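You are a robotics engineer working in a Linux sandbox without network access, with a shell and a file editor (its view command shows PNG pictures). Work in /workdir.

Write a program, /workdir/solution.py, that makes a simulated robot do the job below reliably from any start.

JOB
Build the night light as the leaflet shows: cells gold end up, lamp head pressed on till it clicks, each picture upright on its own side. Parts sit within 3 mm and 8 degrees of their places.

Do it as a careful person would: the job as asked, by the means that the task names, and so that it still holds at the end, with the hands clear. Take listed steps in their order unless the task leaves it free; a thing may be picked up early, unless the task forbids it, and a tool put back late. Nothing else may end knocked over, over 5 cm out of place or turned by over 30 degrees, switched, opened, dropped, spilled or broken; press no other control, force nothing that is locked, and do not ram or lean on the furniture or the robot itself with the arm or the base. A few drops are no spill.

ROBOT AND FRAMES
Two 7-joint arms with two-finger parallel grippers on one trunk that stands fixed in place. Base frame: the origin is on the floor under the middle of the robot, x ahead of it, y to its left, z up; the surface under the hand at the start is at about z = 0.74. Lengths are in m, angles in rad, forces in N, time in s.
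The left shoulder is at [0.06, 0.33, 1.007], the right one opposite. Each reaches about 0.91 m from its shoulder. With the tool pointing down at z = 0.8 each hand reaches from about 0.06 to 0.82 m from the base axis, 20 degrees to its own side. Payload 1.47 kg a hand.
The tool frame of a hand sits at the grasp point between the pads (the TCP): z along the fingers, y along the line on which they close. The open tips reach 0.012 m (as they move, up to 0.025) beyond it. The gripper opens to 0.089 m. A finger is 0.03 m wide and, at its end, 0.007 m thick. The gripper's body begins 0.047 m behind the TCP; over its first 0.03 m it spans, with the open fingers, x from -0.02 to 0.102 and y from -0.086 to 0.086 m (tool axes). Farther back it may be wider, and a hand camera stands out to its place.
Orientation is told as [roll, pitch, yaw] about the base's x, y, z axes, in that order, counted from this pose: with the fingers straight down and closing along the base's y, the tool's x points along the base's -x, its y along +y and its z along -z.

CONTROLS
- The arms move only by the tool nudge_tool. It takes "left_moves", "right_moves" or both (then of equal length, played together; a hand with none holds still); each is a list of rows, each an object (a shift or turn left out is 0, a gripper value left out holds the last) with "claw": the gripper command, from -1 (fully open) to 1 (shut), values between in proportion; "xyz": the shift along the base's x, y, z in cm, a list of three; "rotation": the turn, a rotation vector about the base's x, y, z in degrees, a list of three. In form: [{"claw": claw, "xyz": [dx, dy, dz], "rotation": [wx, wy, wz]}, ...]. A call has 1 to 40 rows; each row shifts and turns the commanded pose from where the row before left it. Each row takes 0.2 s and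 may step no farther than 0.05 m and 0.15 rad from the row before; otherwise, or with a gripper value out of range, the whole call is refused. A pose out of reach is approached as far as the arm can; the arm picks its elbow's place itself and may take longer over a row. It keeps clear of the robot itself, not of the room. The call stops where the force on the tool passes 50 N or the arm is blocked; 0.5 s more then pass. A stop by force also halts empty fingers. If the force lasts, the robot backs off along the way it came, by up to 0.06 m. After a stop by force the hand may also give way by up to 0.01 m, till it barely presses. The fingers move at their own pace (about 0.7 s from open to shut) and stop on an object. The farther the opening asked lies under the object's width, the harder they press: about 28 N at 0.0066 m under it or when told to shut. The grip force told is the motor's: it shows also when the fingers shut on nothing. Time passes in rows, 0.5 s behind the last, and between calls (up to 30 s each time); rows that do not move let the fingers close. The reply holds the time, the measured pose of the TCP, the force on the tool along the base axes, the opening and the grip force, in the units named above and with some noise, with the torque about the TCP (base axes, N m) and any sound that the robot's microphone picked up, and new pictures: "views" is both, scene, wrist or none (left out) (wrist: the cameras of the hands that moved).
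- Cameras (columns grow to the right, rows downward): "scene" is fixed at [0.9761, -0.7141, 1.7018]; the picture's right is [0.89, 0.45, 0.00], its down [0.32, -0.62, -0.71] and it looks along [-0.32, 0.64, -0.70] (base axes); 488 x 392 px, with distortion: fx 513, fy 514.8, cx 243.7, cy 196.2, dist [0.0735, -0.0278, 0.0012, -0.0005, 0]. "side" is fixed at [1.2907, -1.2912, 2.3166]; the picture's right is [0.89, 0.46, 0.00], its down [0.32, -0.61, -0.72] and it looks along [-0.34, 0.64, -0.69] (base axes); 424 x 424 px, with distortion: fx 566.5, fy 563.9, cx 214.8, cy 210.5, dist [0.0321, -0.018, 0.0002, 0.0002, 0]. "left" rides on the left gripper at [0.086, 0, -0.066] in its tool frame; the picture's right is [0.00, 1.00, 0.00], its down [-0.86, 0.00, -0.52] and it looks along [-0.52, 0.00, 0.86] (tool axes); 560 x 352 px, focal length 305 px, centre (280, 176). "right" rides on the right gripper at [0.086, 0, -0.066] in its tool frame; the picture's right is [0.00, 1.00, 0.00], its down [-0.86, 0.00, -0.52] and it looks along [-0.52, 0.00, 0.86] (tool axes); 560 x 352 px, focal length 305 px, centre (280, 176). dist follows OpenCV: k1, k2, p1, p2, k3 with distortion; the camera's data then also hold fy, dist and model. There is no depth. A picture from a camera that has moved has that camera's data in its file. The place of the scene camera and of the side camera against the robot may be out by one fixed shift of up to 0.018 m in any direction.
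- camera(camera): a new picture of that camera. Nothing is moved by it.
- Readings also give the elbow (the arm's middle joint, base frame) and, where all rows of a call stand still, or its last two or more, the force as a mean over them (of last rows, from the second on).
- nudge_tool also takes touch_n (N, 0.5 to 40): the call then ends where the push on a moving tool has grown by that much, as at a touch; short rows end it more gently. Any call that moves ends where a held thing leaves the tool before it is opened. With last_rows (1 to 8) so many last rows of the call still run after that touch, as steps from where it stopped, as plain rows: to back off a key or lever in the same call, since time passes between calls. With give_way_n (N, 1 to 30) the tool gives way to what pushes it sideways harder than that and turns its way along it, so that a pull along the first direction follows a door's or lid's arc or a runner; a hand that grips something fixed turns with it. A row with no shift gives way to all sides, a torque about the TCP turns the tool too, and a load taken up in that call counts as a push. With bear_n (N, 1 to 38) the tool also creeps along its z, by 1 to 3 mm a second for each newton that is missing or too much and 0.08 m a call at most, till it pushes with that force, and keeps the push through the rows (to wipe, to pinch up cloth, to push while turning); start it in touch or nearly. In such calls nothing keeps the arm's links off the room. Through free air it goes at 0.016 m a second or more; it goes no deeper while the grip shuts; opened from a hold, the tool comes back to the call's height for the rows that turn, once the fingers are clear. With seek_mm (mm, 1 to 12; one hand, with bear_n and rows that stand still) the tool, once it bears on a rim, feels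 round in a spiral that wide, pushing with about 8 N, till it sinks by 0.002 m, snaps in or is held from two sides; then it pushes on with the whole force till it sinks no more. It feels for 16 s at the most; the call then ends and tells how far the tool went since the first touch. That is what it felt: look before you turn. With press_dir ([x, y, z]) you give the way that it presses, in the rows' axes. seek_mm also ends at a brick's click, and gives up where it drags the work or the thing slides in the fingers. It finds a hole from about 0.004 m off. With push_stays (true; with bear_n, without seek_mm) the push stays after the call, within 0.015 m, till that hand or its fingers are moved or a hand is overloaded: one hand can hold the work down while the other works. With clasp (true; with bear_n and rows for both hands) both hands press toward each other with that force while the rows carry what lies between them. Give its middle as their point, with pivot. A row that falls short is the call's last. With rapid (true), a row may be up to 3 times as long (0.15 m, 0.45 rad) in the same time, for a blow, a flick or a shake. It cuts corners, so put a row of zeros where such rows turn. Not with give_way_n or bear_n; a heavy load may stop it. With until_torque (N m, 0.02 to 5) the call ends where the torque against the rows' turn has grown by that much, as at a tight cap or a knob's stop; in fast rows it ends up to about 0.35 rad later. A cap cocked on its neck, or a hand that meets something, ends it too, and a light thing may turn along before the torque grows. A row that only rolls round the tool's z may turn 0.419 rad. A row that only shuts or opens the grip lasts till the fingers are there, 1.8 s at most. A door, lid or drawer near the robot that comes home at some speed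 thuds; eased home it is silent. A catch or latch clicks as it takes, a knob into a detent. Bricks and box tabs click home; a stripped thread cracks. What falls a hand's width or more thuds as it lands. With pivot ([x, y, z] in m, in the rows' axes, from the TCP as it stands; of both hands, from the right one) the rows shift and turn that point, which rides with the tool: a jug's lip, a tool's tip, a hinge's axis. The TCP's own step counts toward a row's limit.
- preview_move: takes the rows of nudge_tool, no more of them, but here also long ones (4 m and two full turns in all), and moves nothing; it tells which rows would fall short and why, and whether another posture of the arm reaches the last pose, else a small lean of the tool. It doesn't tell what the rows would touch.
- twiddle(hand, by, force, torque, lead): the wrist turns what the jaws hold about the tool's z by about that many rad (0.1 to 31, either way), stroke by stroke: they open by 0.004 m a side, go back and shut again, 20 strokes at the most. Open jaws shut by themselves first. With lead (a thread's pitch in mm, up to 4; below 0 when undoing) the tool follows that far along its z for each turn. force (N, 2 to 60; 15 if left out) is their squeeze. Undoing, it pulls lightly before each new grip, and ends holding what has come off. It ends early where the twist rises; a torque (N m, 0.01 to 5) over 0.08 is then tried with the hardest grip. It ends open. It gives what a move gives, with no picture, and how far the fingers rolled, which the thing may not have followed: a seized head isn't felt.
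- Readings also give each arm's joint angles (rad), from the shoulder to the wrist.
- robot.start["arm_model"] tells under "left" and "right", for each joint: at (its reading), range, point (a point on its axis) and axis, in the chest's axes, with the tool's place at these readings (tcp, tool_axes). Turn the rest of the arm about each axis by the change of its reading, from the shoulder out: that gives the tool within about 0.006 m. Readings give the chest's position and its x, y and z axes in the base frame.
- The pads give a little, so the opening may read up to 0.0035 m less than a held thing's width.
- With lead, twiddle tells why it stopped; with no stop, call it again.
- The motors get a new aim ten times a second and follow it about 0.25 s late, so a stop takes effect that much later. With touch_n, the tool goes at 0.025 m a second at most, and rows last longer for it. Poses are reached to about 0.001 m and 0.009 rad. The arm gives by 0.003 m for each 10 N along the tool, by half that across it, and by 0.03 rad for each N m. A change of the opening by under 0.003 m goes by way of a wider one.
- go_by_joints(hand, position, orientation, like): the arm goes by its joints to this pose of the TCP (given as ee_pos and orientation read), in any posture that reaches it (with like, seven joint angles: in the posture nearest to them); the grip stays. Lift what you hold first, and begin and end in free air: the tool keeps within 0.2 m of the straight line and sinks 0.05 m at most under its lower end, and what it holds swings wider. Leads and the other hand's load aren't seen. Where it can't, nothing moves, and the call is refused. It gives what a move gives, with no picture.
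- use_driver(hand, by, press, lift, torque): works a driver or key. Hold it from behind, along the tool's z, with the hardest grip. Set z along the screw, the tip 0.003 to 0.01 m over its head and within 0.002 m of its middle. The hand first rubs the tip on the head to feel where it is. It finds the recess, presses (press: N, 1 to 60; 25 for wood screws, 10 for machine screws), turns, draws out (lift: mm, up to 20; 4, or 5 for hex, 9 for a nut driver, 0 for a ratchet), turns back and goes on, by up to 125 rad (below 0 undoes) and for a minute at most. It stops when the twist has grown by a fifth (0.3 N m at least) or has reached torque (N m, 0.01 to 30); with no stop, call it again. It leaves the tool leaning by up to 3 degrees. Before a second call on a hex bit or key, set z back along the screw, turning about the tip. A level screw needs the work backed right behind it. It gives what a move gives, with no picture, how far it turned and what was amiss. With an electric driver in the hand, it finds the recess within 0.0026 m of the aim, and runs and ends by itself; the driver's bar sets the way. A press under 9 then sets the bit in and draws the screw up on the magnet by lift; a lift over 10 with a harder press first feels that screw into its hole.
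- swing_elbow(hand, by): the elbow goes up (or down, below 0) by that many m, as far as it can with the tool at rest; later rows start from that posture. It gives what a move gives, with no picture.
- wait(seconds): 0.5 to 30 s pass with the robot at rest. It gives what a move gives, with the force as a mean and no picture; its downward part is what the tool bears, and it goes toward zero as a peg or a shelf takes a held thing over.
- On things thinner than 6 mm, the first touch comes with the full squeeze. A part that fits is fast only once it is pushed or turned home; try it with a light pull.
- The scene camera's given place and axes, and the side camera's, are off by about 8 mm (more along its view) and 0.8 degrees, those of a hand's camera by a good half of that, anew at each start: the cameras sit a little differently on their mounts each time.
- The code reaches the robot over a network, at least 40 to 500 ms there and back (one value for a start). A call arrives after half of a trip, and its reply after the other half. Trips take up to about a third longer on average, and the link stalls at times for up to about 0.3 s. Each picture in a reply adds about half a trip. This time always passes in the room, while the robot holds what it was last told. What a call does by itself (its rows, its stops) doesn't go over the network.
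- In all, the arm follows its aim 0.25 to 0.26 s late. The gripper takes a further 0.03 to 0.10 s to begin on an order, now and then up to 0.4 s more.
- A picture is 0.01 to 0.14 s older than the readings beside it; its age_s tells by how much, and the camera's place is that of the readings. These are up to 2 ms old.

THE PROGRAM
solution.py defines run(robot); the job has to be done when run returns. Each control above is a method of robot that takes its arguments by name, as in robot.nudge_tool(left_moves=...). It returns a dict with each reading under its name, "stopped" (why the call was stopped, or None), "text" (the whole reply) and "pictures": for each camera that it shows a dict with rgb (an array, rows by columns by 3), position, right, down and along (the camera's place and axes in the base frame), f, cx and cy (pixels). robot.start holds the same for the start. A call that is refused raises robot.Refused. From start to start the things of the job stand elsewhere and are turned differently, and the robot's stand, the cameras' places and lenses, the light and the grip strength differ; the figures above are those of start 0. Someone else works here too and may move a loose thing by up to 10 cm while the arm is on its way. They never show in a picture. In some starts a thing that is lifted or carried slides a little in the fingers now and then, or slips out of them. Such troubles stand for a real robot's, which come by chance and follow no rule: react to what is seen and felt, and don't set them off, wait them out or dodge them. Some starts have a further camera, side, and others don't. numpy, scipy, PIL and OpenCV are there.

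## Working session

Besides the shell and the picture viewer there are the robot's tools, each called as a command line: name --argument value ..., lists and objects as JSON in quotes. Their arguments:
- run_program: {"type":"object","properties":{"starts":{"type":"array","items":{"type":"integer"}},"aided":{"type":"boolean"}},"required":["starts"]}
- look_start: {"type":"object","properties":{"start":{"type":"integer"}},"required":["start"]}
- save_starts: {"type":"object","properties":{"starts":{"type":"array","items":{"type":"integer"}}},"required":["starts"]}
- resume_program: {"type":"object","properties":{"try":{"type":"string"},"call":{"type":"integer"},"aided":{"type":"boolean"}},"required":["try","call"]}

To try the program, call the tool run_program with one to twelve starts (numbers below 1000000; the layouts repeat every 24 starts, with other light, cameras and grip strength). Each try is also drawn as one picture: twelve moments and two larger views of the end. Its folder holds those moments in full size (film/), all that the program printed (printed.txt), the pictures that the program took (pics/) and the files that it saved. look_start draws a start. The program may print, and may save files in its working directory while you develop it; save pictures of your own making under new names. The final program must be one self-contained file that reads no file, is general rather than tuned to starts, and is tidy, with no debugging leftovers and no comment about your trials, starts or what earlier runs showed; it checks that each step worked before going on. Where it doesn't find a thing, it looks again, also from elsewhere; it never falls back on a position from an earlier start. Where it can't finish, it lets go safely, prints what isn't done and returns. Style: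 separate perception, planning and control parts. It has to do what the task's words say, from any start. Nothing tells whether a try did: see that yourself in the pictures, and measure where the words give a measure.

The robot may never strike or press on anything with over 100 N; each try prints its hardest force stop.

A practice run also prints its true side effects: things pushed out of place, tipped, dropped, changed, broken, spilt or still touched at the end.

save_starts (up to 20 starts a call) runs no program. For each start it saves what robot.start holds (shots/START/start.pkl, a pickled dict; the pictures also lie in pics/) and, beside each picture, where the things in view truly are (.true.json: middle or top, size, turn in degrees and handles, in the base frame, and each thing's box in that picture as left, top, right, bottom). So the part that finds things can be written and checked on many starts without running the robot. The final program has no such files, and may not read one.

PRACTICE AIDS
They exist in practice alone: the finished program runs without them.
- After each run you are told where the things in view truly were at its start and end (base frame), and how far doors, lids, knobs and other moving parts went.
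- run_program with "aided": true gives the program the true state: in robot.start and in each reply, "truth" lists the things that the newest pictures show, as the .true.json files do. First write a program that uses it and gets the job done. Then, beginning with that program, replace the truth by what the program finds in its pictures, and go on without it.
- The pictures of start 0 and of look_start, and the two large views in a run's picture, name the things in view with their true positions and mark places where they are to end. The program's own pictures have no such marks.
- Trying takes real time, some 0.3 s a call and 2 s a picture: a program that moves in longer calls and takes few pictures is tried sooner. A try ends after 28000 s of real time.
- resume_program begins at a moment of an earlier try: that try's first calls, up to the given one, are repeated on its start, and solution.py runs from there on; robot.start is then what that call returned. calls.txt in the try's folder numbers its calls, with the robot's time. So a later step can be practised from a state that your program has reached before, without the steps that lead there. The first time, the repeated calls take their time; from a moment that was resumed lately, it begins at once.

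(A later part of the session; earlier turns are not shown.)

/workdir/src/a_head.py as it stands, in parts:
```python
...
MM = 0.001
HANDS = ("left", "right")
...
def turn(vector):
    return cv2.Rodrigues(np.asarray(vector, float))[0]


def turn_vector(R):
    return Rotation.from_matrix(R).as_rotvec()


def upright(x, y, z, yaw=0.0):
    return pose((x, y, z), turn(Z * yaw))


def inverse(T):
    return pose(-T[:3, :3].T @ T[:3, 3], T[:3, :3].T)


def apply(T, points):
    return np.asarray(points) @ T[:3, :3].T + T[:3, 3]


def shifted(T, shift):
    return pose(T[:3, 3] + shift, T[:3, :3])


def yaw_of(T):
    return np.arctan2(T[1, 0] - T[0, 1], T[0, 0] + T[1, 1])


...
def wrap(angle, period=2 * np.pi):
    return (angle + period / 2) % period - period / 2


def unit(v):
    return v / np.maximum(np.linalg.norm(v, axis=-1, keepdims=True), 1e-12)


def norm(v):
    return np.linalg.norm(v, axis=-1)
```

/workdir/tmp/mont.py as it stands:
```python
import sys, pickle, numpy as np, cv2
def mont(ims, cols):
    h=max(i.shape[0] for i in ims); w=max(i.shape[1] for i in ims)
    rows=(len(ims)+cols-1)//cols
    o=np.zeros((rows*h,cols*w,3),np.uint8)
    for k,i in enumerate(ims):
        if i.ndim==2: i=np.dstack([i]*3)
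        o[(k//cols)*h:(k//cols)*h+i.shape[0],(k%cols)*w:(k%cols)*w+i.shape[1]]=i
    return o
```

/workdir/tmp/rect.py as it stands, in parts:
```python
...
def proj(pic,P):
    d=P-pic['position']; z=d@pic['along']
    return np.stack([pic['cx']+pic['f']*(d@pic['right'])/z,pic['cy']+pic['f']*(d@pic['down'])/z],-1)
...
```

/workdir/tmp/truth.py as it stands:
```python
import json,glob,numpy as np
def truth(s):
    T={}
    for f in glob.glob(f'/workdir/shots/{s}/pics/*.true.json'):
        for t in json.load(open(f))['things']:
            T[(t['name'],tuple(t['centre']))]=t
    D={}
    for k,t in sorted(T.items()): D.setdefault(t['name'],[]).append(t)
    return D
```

View /workdir/tmp/m.png

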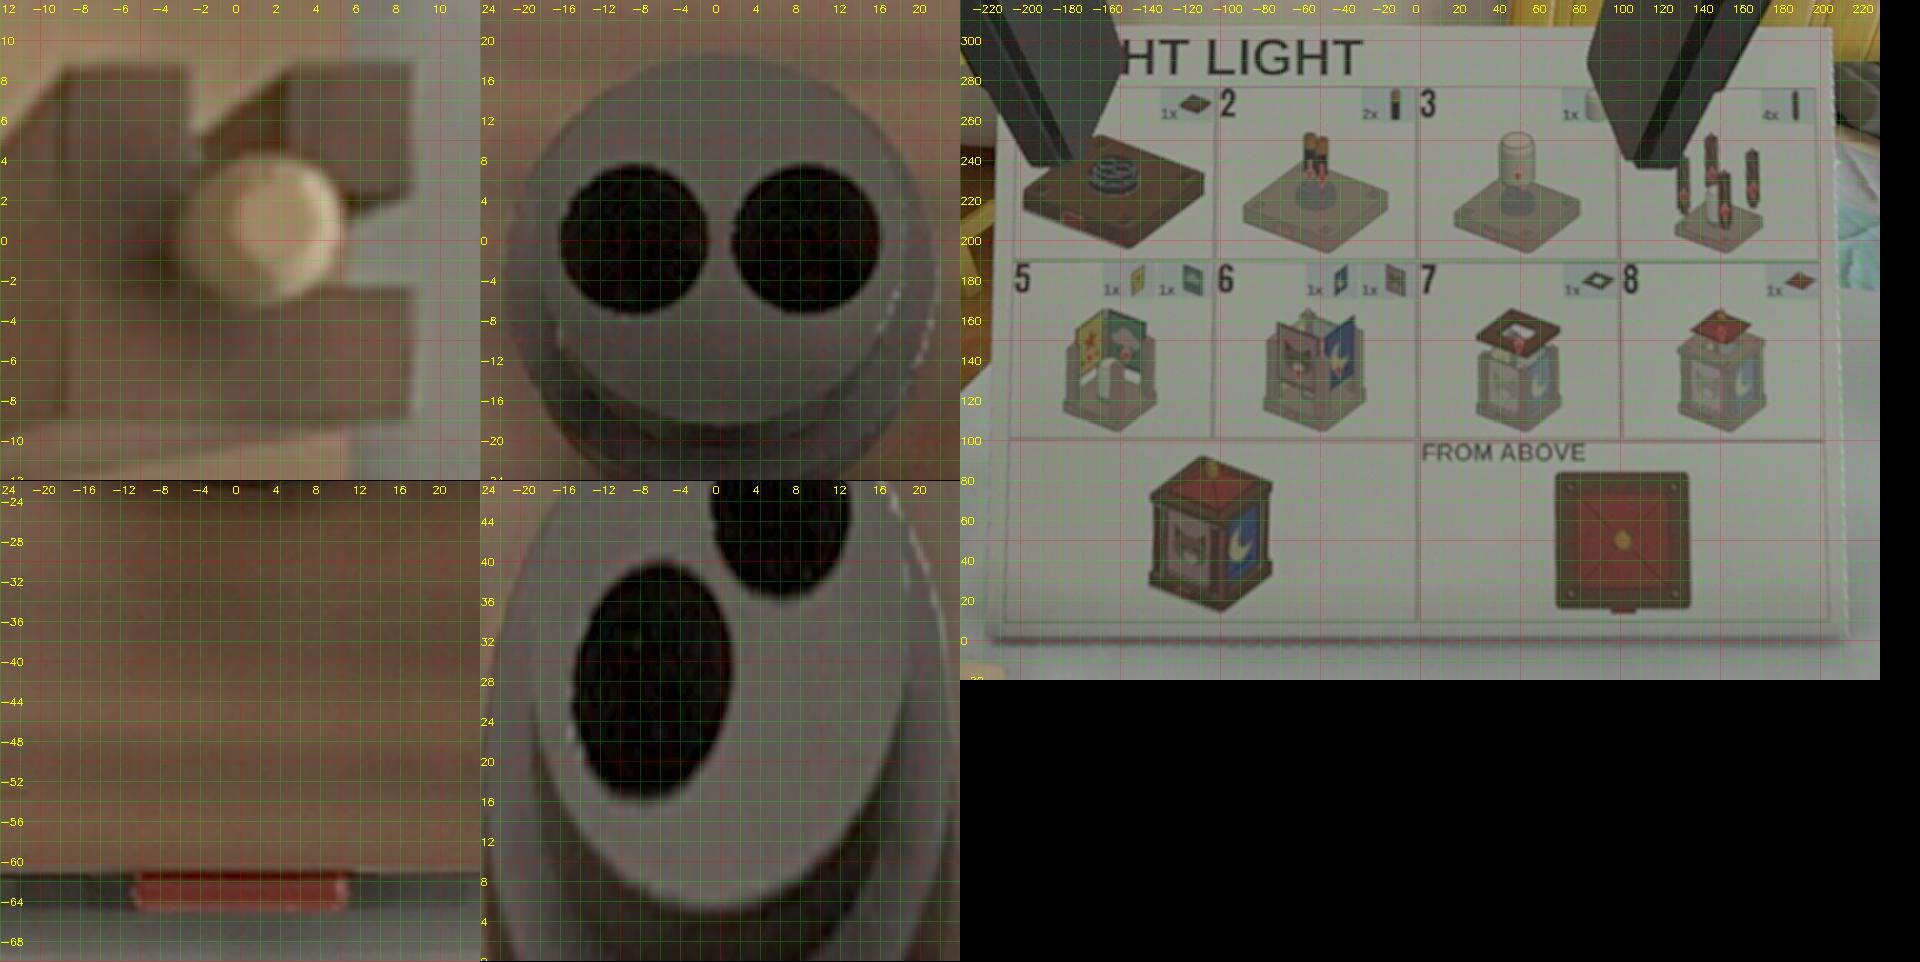

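```bash
cd /workdir
cat > src/b_kit.py <<'E'

# ----------------------------------------------------------------------------
# The kit: shapes (in mm, origin at the foot) and the places of its parts
# ----------------------------------------------------------------------------

TABLE = 0.74                # each hand's height error against it is measured
CORNERS = ((-1, -1), (1, -1), (1, 1), (-1, 1))


class Shape:
    """Solids that hide and obstruct, edges to fit, and coloured spots to search for."""

    def __init__(self, period=2 * np.pi):
        self.period = period    # turn about z after which it looks the same; 0 if round
        self.solids, self.hulls, self.spots = [], [], []
        self.points, self.tangents = np.zeros((0, 3)), np.zeros((0, 3))

    def box(self, xs, ys, zs, slope=0.0, is_round=False):
        low, high = np.array([xs, ys, zs], float).T * MM
        frame = pose(rotation=turn(X * slope)) @ pose((low + high) / 2)
        self.solids.append((frame, np.abs(high - low) / 2, is_round))

    def cylinder(self, radius, zs):
        self.box((-radius, radius), (-radius, radius), zs, is_round=True)

    def edge(self, points, tangents):
        self.points = np.vstack([self.points, np.asarray(points) * MM])
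        self.tangents = np.vstack([self.tangents, unit(tangents)])

    def line(self, a, b, spacing=3.0):
        a, b = np.array(a, float), np.array(b, float)
        count = max(2, int(round(norm(b - a) / spacing)))
        self.edge(a + np.outer((np.arange(count) + 0.5) / count, b - a), np.tile(b - a, (count, 1)))

    def rectangle(self, x, y, half_x, half_y, z, trim, spacing=3.0):
        for side in (-1, 1):
            self.line((x - half_x + trim, y + side * half_y, z), (x + half_x - trim, y + side * half_y, z), spacing)
            self.line((x + side * half_x, y - half_y + trim, z), (x + side * half_x, y + half_y - trim, z), spacing)

    def circle(self, x, y, radius, z, count):
        points = ring(radius, z, count)
        self.edge(points + (x, y, 0), np.cross(Z, points))

    def outline(self, points):
        """A convex piece that is known by its outline."""
        self.hulls.append(np.asarray(points, float) * MM)

    def turned(self, profile):
        self.outline(np.vstack([ring(radius, z, 48) for radius, z in profile]))

    def spot(self, colour, points):
        self.spots.append((colour, np.asarray(points, float).reshape(-1, 3) * MM))


def ring(radius, z, count):
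    angles = np.arange(count) * 2 * np.pi / count
    return np.c_[radius * np.cos(angles), radius * np.sin(angles), np.full(count, float(z))]


def grid(xs, ys, zs):
    return np.array(list(itertools.product(xs, ys, zs)), float)


def border(half_x, half_y, z, count=4):
    along = np.linspace(-1, 1, count)
    return np.unique(np.vstack([grid(along, (-1, 1), [1]), grid((-1, 1), along, [1])]), axis=0) * (half_x, half_y, z)


def base_shape():
    s = Shape(np.pi / 2)
    s.box((-61, 61), (-61, 61), (0, 20))
    s.cylinder(23, (20, 30))
    s.cylinder(18.5, (30, 38))
    s.rectangle(0, 0, 61, 61, 20, 8, 4)
    for a, b in CORNERS:
        s.rectangle(47 * a, 47 * b, 5.8, 5.8, 20, 1.5, 2)
    for a in (-1, 1):
        s.circle(8.6 * a, 0, 7.5, 38, 20)
    s.spot("walnut", np.vstack([grid((-30, 0, 30), (-53, 53), [20]), grid((-53, 53), (-30, 0, 30), [20]),
                                border(35, 35, 20, 3)]))
    s.spot("black", ring(11, 38, 8))
    s.spot("table", border(75, 75, 8))
    return s


def tray_shape():
    s = Shape()
    s.box((-60, 60), (-80, 80), (0, 18))
    s.rectangle(0, 0, 60, 80, 18, 10, 4)
    s.spot("beech", np.vstack([border(52, 72, 18, 5), grid([0], (-55, -28, 0, 28, 55), [18])]))
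    s.spot("table", border(74, 94, 8))
    return s


def rack_shape():
    s = Shape(np.pi)
    s.box((-55, 55), (-80, 80), (0, 30))
    s.rectangle(0, 0, 55, 80, 30, 10, 4)
    s.spot("beech", border(48, 73, 30, 5))
    s.spot("table", border(70, 95, 10))
    return s


def cell_shape():
    s = Shape(0)
    s.cylinder(7, (0, 48.5))
    s.turned([(6.5, 0), (7, 0.7), (7, 47.8), (6.6, 48.5)])
    s.spot("gold", ring(4.8, 48.5, 6))
    return s


def post_shape():
    """Origin at the shoulder over the tenon; the grooves face +x and +y."""
    s = Shape()
    s.box((-9, 9), (-9, 9), (0, 111))
    s.box((-5, 5), (-5, 5), (-12, 0))
    s.cylinder(3.5, (111, 120))
    s.outline(grid((-8.9, 8.9), (-8.9, 8.9), (0, 111)))
    s.turned([(3.6, 112), (3.6, 118), (2.2, 120)])
    s.rectangle(0, 0, 8.9, 8.9, 111, 1, 2)
    s.spot("walnut", border(6.3, 6.3, 111, 2))
    s.spot("beech", (0, 0, 120))
    return s


def panel_shape(colour):
    s = Shape(np.pi)
    s.box((-42, 42), (-1.5, 1.5), (0, 109))
    s.outline(grid((-42, 42), (-1.5, 1.5), (0, 109)))
    s.spot(colour, grid((-30, -15, 0, 15, 30), [0], (101, 106)))
    return s


def lamp_shape():
    s = Shape(0)
    s.cylinder(23, (0, 63))
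    s.turned([(23, 0), (23, 52), (21, 58), (16, 63)])
    s.spot("milk", np.vstack([ring(13, 58, 8), [(0, 0, 60)], ring(10, 35, 4)]))
    s.spot("table", ring(38, 35, 12))
    return s


def frame_shape():
    s = Shape(np.pi / 2)
    for side in (-1, 1):
        s.box((-61, 61), (30 * side, 61 * side), (0, 11))
        s.box((30 * side, 61 * side), (-30, 30), (0, 11))
    s.rectangle(0, 0, 61, 61, 11, 8, 4)
    s.rectangle(0, 0, 30, 30, 11, 3, 3)
    for a, b in CORNERS:
        s.circle(47 * a, 47 * b, 4, 11, 10)
    s.spot("walnut", np.vstack([grid((-30, 0, 30), (-53, -38, 38, 53), [11]),
                                grid((-53, -38, 38, 53), (-30, 0, 30), [11])]))
    s.spot("table", np.vstack([border(18, 18, 5, 3), border(73, 73, 5, 3)]))
    return s


def roof_shape():
    s = Shape(np.pi / 2)
    s.box((-42, 42), (-42, 42), (6, 12))
    s.box((-29, 29), (-29, 29), (0, 22))
    s.box((-16, 16), (-16, 16), (22, 32))
    s.cylinder(7, (32, 48))
    s.outline(np.vstack([grid((-42, 42), (-42, 42), (6, 9)), grid((-8, 8), (-8, 8), [34])]))
    s.turned([(7, 35), (7, 46), (5.5, 48)])
    s.spot("red", np.vstack([border(36, 36, 13), border(23, 23, 23, 3)]))
    s.spot("gold", ring(2.5, 46, 3))
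    s.spot("table", border(52, 52, 6))
    return s


def leaflet_shape():
    """Origin at the middle of its front edge."""
    s, slope = Shape(), np.radians(60)
    sheet = turn(X * slope).T
    s.box((-212, 212), (0, 307), (-12, 0), slope=slope)
    s.box((-212, 212), (120, 200), (0, 180))
    for a, b in (((-210, 0), (210, 0)), ((-210, 0), (-210, 305)), ((210, 0), (210, 305)), ((-210, 305), (210, 305))):
        s.line((*a, 0) @ sheet, (*b, 0) @ sheet, 12)
    for side in (-1, 1):
        s.line((102 + 34 * side, 20, 0) @ sheet, (102 + 34 * side, 80, 0) @ sheet, 5)
        s.line((72, 50 + 34 * side, 0) @ sheet, (132, 50 + 34 * side, 0) @ sheet, 5)
    s.spot("print", np.vstack([grid((84, 120), (32, 50, 68), [0]), grid((-120, -103, -86), (45, 70), [0]),
                               grid((-175, -152, -130), [218], [0])]) @ sheet)
    s.spot("paper", np.vstack([grid((-185, -155, -50, 0, 50, 155, 185), (25, 70), [0]),
                               grid((-105, 0, 105), (130, 230), [0])]) @ sheet)
    return s


def seat(x, y, z, quarters=0):
    return upright(x * MM, y * MM, z * MM, quarters * np.pi / 2)


PANEL_COLOURS = {"star": "yellow", "cloud": "green", "moon": "blue", "cat": "pink"}

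# Where the holders keep the parts.
TRAY_CELLS = [seat(x, -55, 6) for x in (-30, 30)]
TRAY_POSTS = [seat(x, y, 18) for y in (0, 55) for x in (-30, 30)]
RACK_SLOTS = [seat(0, y, 6) for y in (-60, -20, 20, 60)]

# Where the leaflet puts them on the base, whose red tab points to -y.
BASE_TAB = grid((-6, 0, 6), [-63.3], [13]) * MM
CELL_PLACES = [seat(x, 0, 10) for x in (-8.6, 8.6)]
LAMP_PLACE = seat(0, 0, 30)
POST_PLACES = [seat(47 * a, 47 * b, 20, k) for k, (a, b) in enumerate(CORNERS)]
PANEL_PLACES = {"star": seat(-47, 0, 20, 3), "cloud": seat(0, 47, 20, 2),
                "moon": seat(47, 0, 20, 1), "cat": seat(0, -47, 20, 0)}
FRAME_PLACE = seat(0, 0, 131)
ROOF_PLACE = seat(0, 0, 136)


class Thing:
    """A body in the room. With a parent it rides on that, at the pose local."""

    def __init__(self, name, shape, local=None, parent=None):
        self.name, self.shape = name, shape
        self.parent, self.children = None, []
        self.attach(parent, local)

    def attach(self, parent, local):
        if self.parent:
            self.parent.children.remove(self)
        self.parent, self.local = parent, local
        if parent:
            parent.children.append(self)

    @property
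    def pose(self):
        if self.parent is None:
            return self.local
        return None if self.parent.pose is None else self.parent.pose @ self.local

    @pose.setter
    def pose(self, T):
        self.local = T if self.parent is None else inverse(self.parent.pose) @ T

    @property
    def root(self):
        return self.parent.root if self.parent else self

    def family(self):
        """Itself and all that rides on it, each with its pose relative to it."""
        members = [(self, np.eye(4))]
        for child in self.children:
            members += [(thing, child.local @ T) for thing, T in child.family()]
        return members

    def solids(self, T=None):
        T = self.pose if T is None else T
        return [(T @ frame, half, is_round) for frame, half, is_round in self.shape.solids]


class Kit:
    """All things of the job. A pose of None means not found yet."""

    def __init__(self):
        self.base = Thing("base", base_shape())
        self.tray = Thing("post holder", tray_shape())
        self.rack = Thing("panel holder", rack_shape())
        self.lamp = Thing("lamp head", lamp_shape())
        self.frame = Thing("top frame", frame_shape())
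        self.roof = Thing("roof", roof_shape())
        self.leaflet = Thing("leaflet", leaflet_shape())
        self.cells = [Thing("cell", cell_shape(), T, self.tray) for T in TRAY_CELLS]
        self.posts = [Thing("post", post_shape(), T, self.tray) for T in TRAY_POSTS]
        self.panels = {name: Thing(name + " panel", panel_shape("picture"), T, self.rack)
                       for name, T in zip(PANEL_COLOURS, RACK_SLOTS)}
        self.loose = [self.base, self.tray, self.rack, self.frame, self.roof, self.lamp, self.leaflet]
        self.things = self.loose + self.cells + self.posts + list(self.panels.values())

    def known(self):
        return [thing for thing in self.things if thing.pose is not None]


def finger_reach(gap):
    """How far the fingertips stand out beyond the TCP at this opening."""
    return np.interp(gap, (0, 0.02, 0.044, 0.067, 0.089), (0.025, 0.0248, 0.023, 0.0187, 0.012))


def finger_shape(gap):
    s, tip, inner = Shape(), finger_reach(gap) / MM, gap / 2 / MM
    for side in (-1, 1):
        s.box((-15.5, 15.5), (side * inner, side * (inner + 6.5)), (tip - 48, tip))
        s.box((-11, 11), (side * inner, side * (inner + 13)), (tip - 38, tip - 12))
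        s.box((-14, 14), (side * inner, side * (inner + 21)), (tip - 56, tip - 37))
    return s


def hand_shape(gap):
    """The hand without its fingers, in the tool frame."""
    s, link = Shape(), 52 + 34 * gap / 0.089
    s.box((-20, 29), (-50, 50), (-80, -44))
    s.box((-31, 35), (-50, 50), (-147, -80))
    s.cylinder(42, (-290, -147))
    s.box((-8, 8), (-link, link), (-86, -32))
    s.box((69, 111), (-14, 14), (-98, -58))
    s.box((35, 80), (-6, 6), (-124, -88))
    s.box((-58, -31), (-26, 26), (-119, -76))
    return s
E
cat > src/c_see.py <<'E'

# ----------------------------------------------------------------------------
# Perception
# ----------------------------------------------------------------------------

CAMERA_MOUNT = pose((0.0863, 0, -0.066), np.array([[0, 1, 0], [-0.8557, 0, -0.5174], [-0.5174, 0, 0.8557]]).T)

# Mean and spread of log(G), log(R/G) and log(B/G), each against the table's.
COLOURS = {
    "table": [((-0.1, 0.0, 0.0), (0.3, 0.04, 0.04))],
    "paper": [((-0.1, 0.05, -0.08), (0.3, 0.06, 0.07))],
    "milk": [((0.15, 0.06, -0.09), (0.25, 0.04, 0.045))],
    "walnut": [((-0.8, 0.4, -0.27), (0.3, 0.09, 0.09))],
    "beech": [((-0.3, 0.3, -0.45), (0.3, 0.07, 0.1))],
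    "black": [((-1.4, 0.05, 0.0), (0.7, 0.15, 0.15))],
    "red": [((-0.9, 0.9, -0.08), (0.4, 0.25, 0.1))],
    "print": [((-1.3, 0.6, -0.15), (0.45, 0.35, 0.3))],
    "gold": [((-0.2, 0.28, -1.2), (0.5, 0.1, 0.5))],
    "yellow": [((-0.2, 0.15, -0.8), (0.4, 0.08, 0.25))],
    "green": [((-0.4, -0.5, -0.2), (0.4, 0.2, 0.1))],
    "blue": [((-0.8, -0.5, 0.5), (0.45, 0.25, 0.2))],
    "pink": [((-0.45, 0.3, 0.03), (0.4, 0.09, 0.07))],
}
COLOURS["picture"] = [model for colour in PANEL_COLOURS.values() for model in COLOURS[colour]]


class Camera:
    """What is learnt about a hand camera: how it sits on its mount, and how its arm's readings are off."""

    def __init__(self):
        self.error = np.zeros(9)    # shift and turn on the mount, shift in the room
        self.calibrated = False

    @property
    def offset(self):
        return self.error[6:]


class View:
    """One picture of a hand camera."""

    def __init__(self, picture, camera, gap):
        axes = np.c_[picture["right"], picture["down"], picture["along"]]
        self.stated = pose(picture["position"], Rotation.from_matrix(axes).as_matrix())
        self.camera, self.gap = camera, gap
        self.focal = picture["f"]
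        self.centre = np.array([picture["cx"], picture["cy"]]) - 0.5
        self.image = cv2.GaussianBlur(picture["rgb"].astype(np.float32), (0, 0), 0.6)
        self.size = np.array(self.image.shape[1::-1])
        self.tints, self.level = self.against_table()
        self.cache = {}

    def against_table(self):
        """Colours as logarithms relative to the table, which is the commonest pale grey."""
        log = np.log(cv2.GaussianBlur(self.image, (0, 0), 0.8) + 4)
        tints = np.dstack([log[..., 1], log[..., 0] - log[..., 1], log[..., 2] - log[..., 1]])
        few = tints[::3, ::3].reshape(-1, 3)
        pale = few[(np.abs(few[:, 1]) < 0.17) & (np.abs(few[:, 2]) < 0.17)]
        if len(pale) < 100:
            pale = few
        pale = pale[pale[:, 0] > np.percentile(pale[:, 0], 90) - 0.55]
        grey = np.median(pale, axis=0)
        for _ in range(4):
            cooler = pale[:, 1] - pale[:, 2] < grey[1] - grey[2] + 0.03
            grey = np.median(pale[cooler], axis=0)
        return tints - grey.astype(np.float32), float(np.exp(grey[0]))

    @property
    def pose(self):
        error = self.camera.error
        return shifted(self.stated @ pose(error[:3], turn(error[3:6])), error[6:])

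    @property
    def tool(self):
        return shifted(self.stated @ inverse(CAMERA_MOUNT), self.camera.offset)

    def project(self, points):
        local = apply(inverse(self.pose), points)
        return local[..., :2] / np.maximum(local[..., 2:], 0.01) * self.focal + self.centre

    def inside(self, pixels, margin=3):
        return np.all((pixels > margin) & (pixels < self.size - 1 - margin), axis=-1)

    def fingers(self):
        return Thing("fingers", finger_shape(self.gap), self.tool).solids()

    def likeness(self, colour):
        """For each pixel, from 0 to 1, how well it suits the colour."""
        if colour not in self.cache:
            distance = np.min([(((self.tints - np.float32(mean)) / np.float32(spread)) ** 2).sum(-1)
                               for mean, spread in COLOURS[colour]], axis=0)
            self.cache[colour] = 1 / (1 + (distance / 8) ** 2)
        return self.cache[colour]

    def slopes(self, blur):
        """The structure tensor of the colour image, with gradients relative to the table's brightness."""
        if blur not in self.cache:
            image = cv2.GaussianBlur(self.image, (0, 0), blur) * (max(blur, 1.0) / self.level)
            gx, gy = (cv2.Sobel(image, cv2.CV_32F, *order, scale=1 / 8) for order in ((1, 0), (0, 1)))
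            self.cache[blur] = np.dstack([(gx * gx).sum(-1), (gx * gy).sum(-1), (gy * gy).sum(-1)])
        return self.cache[blur]


def lookup(image, pixels, method=cv2.INTER_LINEAR):
    flat = np.float32(pixels).reshape(-1, 2)
    padded = np.resize(flat, (-(-max(len(flat), 1) // 1024), 1024, 2))
    values = cv2.remap(image, padded, None, method)
    return values.reshape(-1, *image.shape[2:])[:len(flat)].reshape(*pixels.shape[:-1], *image.shape[2:])


def hidden(points, eye, solids, grow):
    """Which points a solid, grown by that much, hides from the eye."""
    result = np.zeros(len(points), bool)
    for frame, half, is_round in solids:
        back = inverse(frame)
        start = apply(back, points)
        ray = apply(back, eye) - start
        ray[np.abs(ray) < 1e-9] = 1e-9
        size = half + grow
        ends = np.sort([(-size - start) / ray, (size - start) / ray], axis=0)
        enter, leave = ends[0].max(1), ends[1].min(1)
        if is_round:
            a, b = (ray[:, :2] ** 2).sum(1), (start[:, :2] * ray[:, :2]).sum(1)
            root = np.sqrt(np.maximum(b * b - a * ((start[:, :2] ** 2).sum(1) - size[0] ** 2), 0))
            enter, leave = np.maximum(enter, (-b - root) / a), np.minimum(leave, (-b + root) / a)
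        result |= (leave > np.maximum(enter, 0)) & (enter < 1)
    return result


def outline_samples(view, corners):
    """Points and directions along the outline of a convex piece as the view sees it."""
    pixels = view.project(corners)
    order = cv2.convexHull(np.float32(pixels), returnPoints=False)[:, 0]
    order = np.r_[order, order[0]]
    way = np.r_[0, np.cumsum(norm(np.diff(pixels[order], axis=0)))]
    count = int(np.clip(way[-1] / 4, 10, 200))
    at = (np.arange(count) + 0.5) * way[-1] / count
    side = np.searchsorted(way, at) - 1
    a, b = corners[order[side]], corners[order[side + 1]]
    share = (at - way[side]) / (way[side + 1] - way[side])
    near, far = (np.maximum(apply(inverse(view.pose), p)[:, 2], 0.01) for p in (a, b))
    share = share * near / (share * near + (1 - share) * far)
    return a + share[:, None] * (b - a), unit(b - a)


class Eyes:
    """Finds and measures the kit's things in views."""

    def __init__(self, kit):
        self.kit = kit

    # What should be visible

    def in_sight(self, view, thing, points, own=True):
        """Which of the thing's points are in the picture and not hidden."""
        eye = view.pose[:3, 3]
        seen = view.inside(view.project(points))
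        others = [solid for other in self.kit.known() if other is not thing
                  and norm(other.pose[:3, 3] - thing.pose[:3, 3]) < 0.45 for solid in other.solids()]
        ahead = points + unit(eye - points) * 2 * MM
        for solids, grow, start in ((view.fingers(), 1.5 * MM, points), (others, 0.4 * MM, ahead),
                                    (thing.solids() if own else [], -0.4 * MM, points)):
            seen[seen] = ~hidden(start[seen], eye, solids, grow)
        return seen

    def edges(self, view, thing, family=True):
        """Visible edge points of a thing and the edges' normals in the picture."""
        points, tangents = [np.zeros((0, 3))], [np.zeros((0, 3))]
        for member in [m for m, _ in thing.family()] if family else [thing]:
            T, shape = member.pose, member.shape
            groups = [(apply(T, shape.points), shape.tangents @ T[:3, :3].T, True)]
            groups += [(*outline_samples(view, apply(T, hull)), False) for hull in shape.hulls]
            for p, t, own in groups:
                seen = self.in_sight(view, member, p, own)
                points.append(p[seen])
                tangents.append(t[seen])
        points, tangents = np.vstack(points), np.vstack(tangents)
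        along = unit(view.project(points + tangents * 1e-4) - view.project(points))
        return points, np.c_[along[:, 1], -along[:, 0]]

    # What the pictures show there

    @staticmethod
    def measure(view, points, normals, reach):
        """For each edge point, how many pixels along its normal the picture's edge lies, and how strong that is."""
        steps = np.arange(-np.ceil(reach) - 1, np.ceil(reach) + 1.01, 0.5)
        line = view.project(points)[:, None] + normals[:, None] * steps[:, None]
        along = np.c_[-normals[:, 1], normals[:, 0]][:, None]
        profile = sum(lookup(view.image, line + k * along, cv2.INTER_CUBIC) for k in (-1, 0, 1)) / 3
        slope = norm(profile[:, 2:] - profile[:, :-2]) / view.level
        before, here, after = slope[:, :-2], slope[:, 1:-1], slope[:, 2:]
        steps = steps[2:-2]
        merit = np.where((here >= before) & (here > after), np.sqrt(here) * np.exp(-0.5 * (steps / reach) ** 2), 0)
        pick = np.arange(len(points)), merit.argmax(1)
        fine = 0.25 * (before[pick] - after[pick]) / np.minimum(before[pick] - 2 * here[pick] + after[pick], -1e-6)
        return steps[pick[1]] + np.clip(fine, -0.3, 0.3), np.where(merit[pick] > 0, here[pick], 0)

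    def support(self, views, thing, family=True):
        """The share of the visible edge that the pictures confirm, and the number of points."""
        good = count = 0
        for view in views:
            points, normals = self.edges(view, thing, family)
            shift, strength = self.measure(view, points, normals, 2)
            slack = 1.1 if view.camera.calibrated else 2.5
            good += np.sum((np.abs(shift) < slack) * np.clip(strength / 0.05 - 0.4, 0, 1))
            count += len(points)
        return good / max(count, 1), count

    def colour_match(self, views, thing, colour=None):
        """How well the thing's own spots have their colour (or the one given); None if they are out of sight."""
        values = []
        for view in views:
            for own_colour, points in thing.shape.spots:
                if own_colour != "table":
                    points = apply(thing.pose, points)
                    points = points[self.in_sight(view, thing, points, own=False)]
                    values += list(lookup(view.likeness(colour or own_colour), view.project(points)))
        return float(np.mean(values)) if len(values) >= 3 else None

    # Fitting

    def scan(self, views, thing, frame, spans, blur, family=True):
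        """Moves the thing to the best of a grid of shifts and turns, given in that frame."""
        trials = np.array(list(itertools.product(*spans)), float)
        turns = Rotation.from_rotvec(trials[:, 3:]).as_matrix().astype(np.float32)
        score = np.zeros(len(trials))
        for view in views:
            points, normals = self.edges(view, thing, family)
            thin = slice(None, None, len(points) // 250 + 1)
            local, (nx, ny) = np.float32(apply(inverse(frame), points[thin])), np.float32(normals[thin].T)
            moved = local @ turns.transpose(0, 2, 1) + np.float32(trials[:, None, :3])
            xx, xy, yy = np.moveaxis(lookup(view.slopes(blur), view.project(apply(frame, moved))), -1, 0)
            across = np.maximum(xx * nx * nx + 2 * xy * nx * ny + yy * ny * ny, 0)
            slope = np.sqrt(across) * across / (xx + yy + 1e-9)
            score += (slope / (slope + 0.04)).sum(1) * (len(points) / max(len(local), 1))
        best = trials[np.argmax(score - 1e-3 * norm(trials))]
        thing.pose = frame @ pose(best[:3], turn(best[3:])) @ inverse(frame) @ thing.pose

    def fit(self, views, priors, cameras=None, reaches=(3, 2, 1.5, 1.5), family=True):
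        """Least-squares fit of things' poses (and cameras' errors) to the edges in the views.

        priors: for each thing its likeliest pose, a frame, and six spreads of shift and turn in that frame.
        cameras: for each camera to be calibrated its nine spreads.
        """
        cameras = cameras or {}
        spread = np.maximum(np.concatenate([p[2] for p in priors.values()] + list(cameras.values())), 1e-7)
        first = dict(zip(cameras, range(6 * len(priors), len(spread), 9)))
        for reach in reaches:
            state = []
            for thing, (likeliest, frame, _) in priors.items():
                D = inverse(frame) @ thing.pose @ inverse(likeliest) @ frame
                state += [D[:3, 3], turn_vector(D[:3, :3])]
            state = np.concatenate(state + [camera.error for camera in cameras])
            rows, shifts, trust = [], [], []
            for view, (k, (thing, (_, frame, _))) in itertools.product(views, enumerate(priors.items())):
                points, normals = self.edges(view, thing, family)
                shift, strength = self.measure(view, points, normals, reach)
                eye = view.pose
                local = apply(inverse(eye), points)
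                pull = np.c_[normals, -(normals * local[:, :2]).sum(1) / local[:, 2]] * view.focal / local[:, 2:]
                room = pull @ eye[:3, :3].T
                own = room @ frame[:3, :3]
                row = np.zeros((len(points), len(spread)))
                row[:, 6 * k:6 * k + 6] = np.c_[own, np.cross(apply(inverse(frame), points) - state[6 * k:6 * k + 3], own)]
                if view.camera in first:
                    row[:, first[view.camera]:first[view.camera] + 9] = -np.c_[pull, np.cross(local, pull), room]
                rows.append(row * spread)
                shifts.append(shift)
                trust.append(np.clip(strength / 0.08 - 0.25, 0, 1))
            rows, shifts, trust = np.vstack(rows), np.concatenate(shifts), np.concatenate(trust)
            step = np.zeros(len(spread))
            for width in (0.5, 0.3, 0.22, 0.22):
                weight = trust / (1 + ((shifts - rows @ step) / (width * reach)) ** 2) / 0.8 ** 2
                step = np.linalg.solve(rows.T @ (rows * weight[:, None]) + np.eye(len(step)),
                                       rows.T @ (weight * shifts) - state / spread)
            state = state + step * spread
            for k, (thing, (likeliest, frame, _)) in enumerate(priors.items()):
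                change = state[6 * k:6 * k + 6]
                thing.pose = frame @ pose(change[:3], turn(change[3:])) @ inverse(frame) @ likeliest
            for camera, k in first.items():
                camera.error = state[k:k + 9]

    @staticmethod
    def on_table(thing):
        """The prior of a thing that stands on the table."""
        return thing.pose, thing.pose, np.array([0.01, 0.01, 0, 0, 0, 0.1 if thing.shape.period else 0])

    def locate(self, views, thing, within=6 * MM, turned=0.09):
        """Measures a thing on the table whose place is roughly known."""
        for shift, angle, blur in ((within, turned, 1.6), (within / 3, turned / 3, 0.8)):
            shifts = np.linspace(-shift, shift, 9)
            angles = np.linspace(-angle, angle, 7) if thing.shape.period else [0]
            self.scan(views, thing, thing.pose, [shifts, shifts, [0], [0], [0], angles], blur)
        self.fit(views, {thing: self.on_table(thing)})

    def confidence(self, views, thing):
        """From 0 to 1, how surely the views show the thing where it is thought to be; None if they can't tell."""
        edge, count = self.support(views, thing)
        matches = [self.colour_match(views, member) for member, _ in thing.family()]
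        riders = [match for match in matches[1:] if match is not None]
        matches = [match for match in [matches[0], np.mean(riders) if riders else None] if match is not None]
        return None if count < 20 or not matches else float(np.sqrt(edge * np.mean(matches)))

    # Searching

    def candidates(self, views, thing, centre, radius, count=4):
        """Upright poses near centre at which the colours suit the thing, best first."""
        cell, pad = 4 * MM, 66 if thing is self.kit.leaflet else 34
        size = 2 * int(radius / cell) + 1
        steps = (np.arange(size + 2 * pad) - pad - size // 2) * cell
        ground = np.dstack(np.meshgrid(centre[0] + steps, centre[1] + steps, indexing="ij") + (np.zeros((len(steps),) * 2),))
        spots = {}
        for member, T in thing.family():
            for colour, points in member.shape.spots:
                spots.setdefault(colour, []).extend(apply(T, points))
        layers = {}

        def layer(colour, height):
            if (colour, height) not in layers:
                total, weight = 0.15, 0.5
                for view in views:
                    pixels = view.project(ground + Z * (TABLE + height * 2 * cell))
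                    clear = lookup(self.clear_of_fingers(view), pixels)
                    total, weight = total + clear * lookup(view.likeness(colour), pixels), weight + clear
                layers[colour, height] = total / weight
            return layers[colour, height]

        yaws = np.arange(0, max(thing.shape.period, 0.01), np.radians(7.5))
        scores = np.ones((len(yaws), size, size), np.float32)
        shares = {colour: np.sqrt(len(points)) for colour, points in spots.items()}
        for k, yaw in enumerate(yaws):
            for colour, points in spots.items():
                cells = np.round(apply(upright(0, 0, 0, yaw), points) / (cell, cell, 2 * cell)).astype(int)
                mean = sum(layer(colour, h)[pad + i:pad + i + size, pad + j:pad + j + size] for i, j, h in cells) / len(cells)
                scores[k] *= mean ** (shares[colour] / sum(shares.values()))
        found = []
        for _ in range(count):
            k, i, j = np.unravel_index(np.argmax(scores), scores.shape)
            found.append(upright(*ground[pad + i, pad + j, :2], TABLE, yaws[k]))
            alike = np.abs(wrap(yaws - yaws[k], max(thing.shape.period, 0.01))) < 0.3
            scores[alike, max(i - 3, 0):i + 4, max(j - 3, 0):j + 4] = 0
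        return found

    @staticmethod
    def clear_of_fingers(view):
        if "clear" not in view.cache:
            mask = np.ones(view.size[::-1], np.float32)
            for frame, half, _ in view.fingers():
                corners = view.project(apply(frame, grid(*[(-1, 1)] * 3) * (half + 2 * MM)))
                cv2.fillConvexPoly(mask, cv2.convexHull(np.int32(np.clip(corners, -2000, 2000))), 0)
            view.cache["clear"] = mask
        return view.cache["clear"]

    def search(self, views, thing, centre, radius):
        """Looks for a thing on the table. Leaves it at the best pose and returns the confidence in that."""
        results = []
        for candidate in self.candidates(views, thing, centre, radius):
            thing.pose = candidate
            self.locate(views, thing, within=9 * MM, turned=0.12)
            results.append((self.confidence(views, thing) or 0.0, thing.pose))
            if results[-1][0] > 0.8:
                break
        confidence, thing.pose = max(results, key=lambda result: result[0])
        return confidence
E
cat > tmp/dev.py <<'E'
import sys,pickle,glob,re,time,os
sys.path.insert(0,'/workdir/tmp')
for f in sorted(glob.glob('/workdir/src/[a-f]_*.py')): exec(compile(open(f).read(),f,'exec'))
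from truth import truth
from mont import mont
np.set_printoptions(precision=3,suppress=True,linewidth=170)
def overlay(eyes,view,things,s=2,spots=False,gamma=.65):
    im=cv2.resize((255*(np.clip(view.image[:,:,::-1],0,255)/255.)**gamma).astype(np.uint8),None,fx=s,fy=s,interpolation=cv2.INTER_CUBIC)
    for t in things:
        if t.pose is None: continue
        P,n=eyes.edges(view,t)
        sh,st=eyes.measure(view,P,n,2)
        for p,a,b in zip(view.project(P),sh,st): cv2.circle(im,tuple((((p+.5)*s-.5)*8).round().astype(int).tolist()),8,(0,255,0) if abs(a)<1.1 and b>.04 else (0,0,255),-1,cv2.LINE_AA,3)
    return im
def truth_poses(s):
    D=truth(s%24); o={}
    def T(t,off=(0,0,0)): return upright(t['centre'][0],t['centre'][1],TABLE,np.radians(t['yaw']))@pose(off)
    for k,n,off in (('base','night light base',(0,.002,0)),('frame','top frame',(0,0,0)),('roof','lantern roof',(0,0,0)),('lamp','lamp head',(0,0,0)),('leaflet','night light leaflet',(0,-.0965,0))):
        if n in D: o[k]=T(D[n][0],off)
    o['rack']=T(D['cat panel'][0],(0,-.02,0))
    c=np.mean([t['centre'] for t in D['battery cell']],0) if 'battery cell' in D else None
    if c is not None: o['tray']=T({'centre':c,'yaw':D['battery cell'][0]['yaw']},(0,.055,0))
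    return o
def cam_prior(first): return np.array([.004]*3+[.007]*3+([1e-5,1e-5,.004] if first else [.002,.002,.004]))
E
cat > tmp/t1.py <<'E'
exec(open('/workdir/tmp/dev.py').read())
from rect import rect
kit=Kit(); eyes=Eyes(kit)
for k,T in truth_poses(2).items(): getattr(kit,k).pose=T
cams={h:Camera() for h in HANDS}
V={}
for h,ns in (('left','post0 post1 post2 cell0 frame0 base0 base1 base2'),('right','lamp0 lamp1 roof0 roof1 pan0 pan1')):
    for n in ns.split(): V[n]=View(pickle.load(open(f'runs/005_start2/{n}.pkl','rb'))['pic'],cams[h],.0888)
views=list(V.values())
t=time.time()
eyes.fit(views,{t:eyes.on_table(t) for t in (kit.base,kit.frame,kit.tray)},{cams['left']:cam_prior(1),cams['right']:cam_prior(0)},reaches=(10,8,6,4,3,2,1.5,1.5))
print(time.time()-t)
for h in HANDS: cams[h].calibrated=True; print(cams[h].error*1000)
for t in (kit.rack,kit.roof,kit.lamp): eyes.locate(views,t)
for k,T in truth_poses(2).items():
    t=getattr(kit,k); print(k,(t.pose-T)[:3,3]*1000,np.degrees(wrap(yaw_of(t.pose)-yaw_of(T))).round(1),eyes.support(views,t),eyes.confidence(views,t))
ims=[overlay(eyes,V[n],kit.loose,4) for n in ('lamp0','lamp1','pan0','pan1')]
cv2.imwrite('tmp/m.png',mont([ims[0][400:1000,800:1400],ims[1][400:1000,800:1400],ims[2][350:1150,200:1000][100:700,100:700],ims[3][250:850,50:650],ims[3][250:850,750:1350],ims[3][550:1150,1050:1650]],3))
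E
python3 tmp/t1.py
```

```text
13.952259063720703
[-0.645 -1.835 -3.114 -5.624  7.618  2.493 -0.    -0.     0.053]
[ 1.383 -1.262 -3.515 -0.392  7.211  7.269  0.811  1.287  1.222]
base [-0.48   1.379  0.   ] -0.1 (np.float32(0.9778002), 1806) 0.9249511038340653
frame [-0.604  2.084 -0.   ] 0.1 (np.float32(0.9845765), 1272) 0.9361494804120606
roof [2.892 1.145 0.   ] -0.5 (np.float32(0.6886128), 334) 0.757622332049096
lamp [-0.875  1.095 -0.   ] 0.0 (np.float32(0.7909643), 508) 0.7964894025153734
rack [-1.089  0.185 -0.   ] 0.3 (np.float32(0.95728797), 1222) 0.9039583889819691
tray [-1.394  0.477 -0.   ] 0.4 (np.float32(0.9196202), 2410) 0.9065287748803076
```

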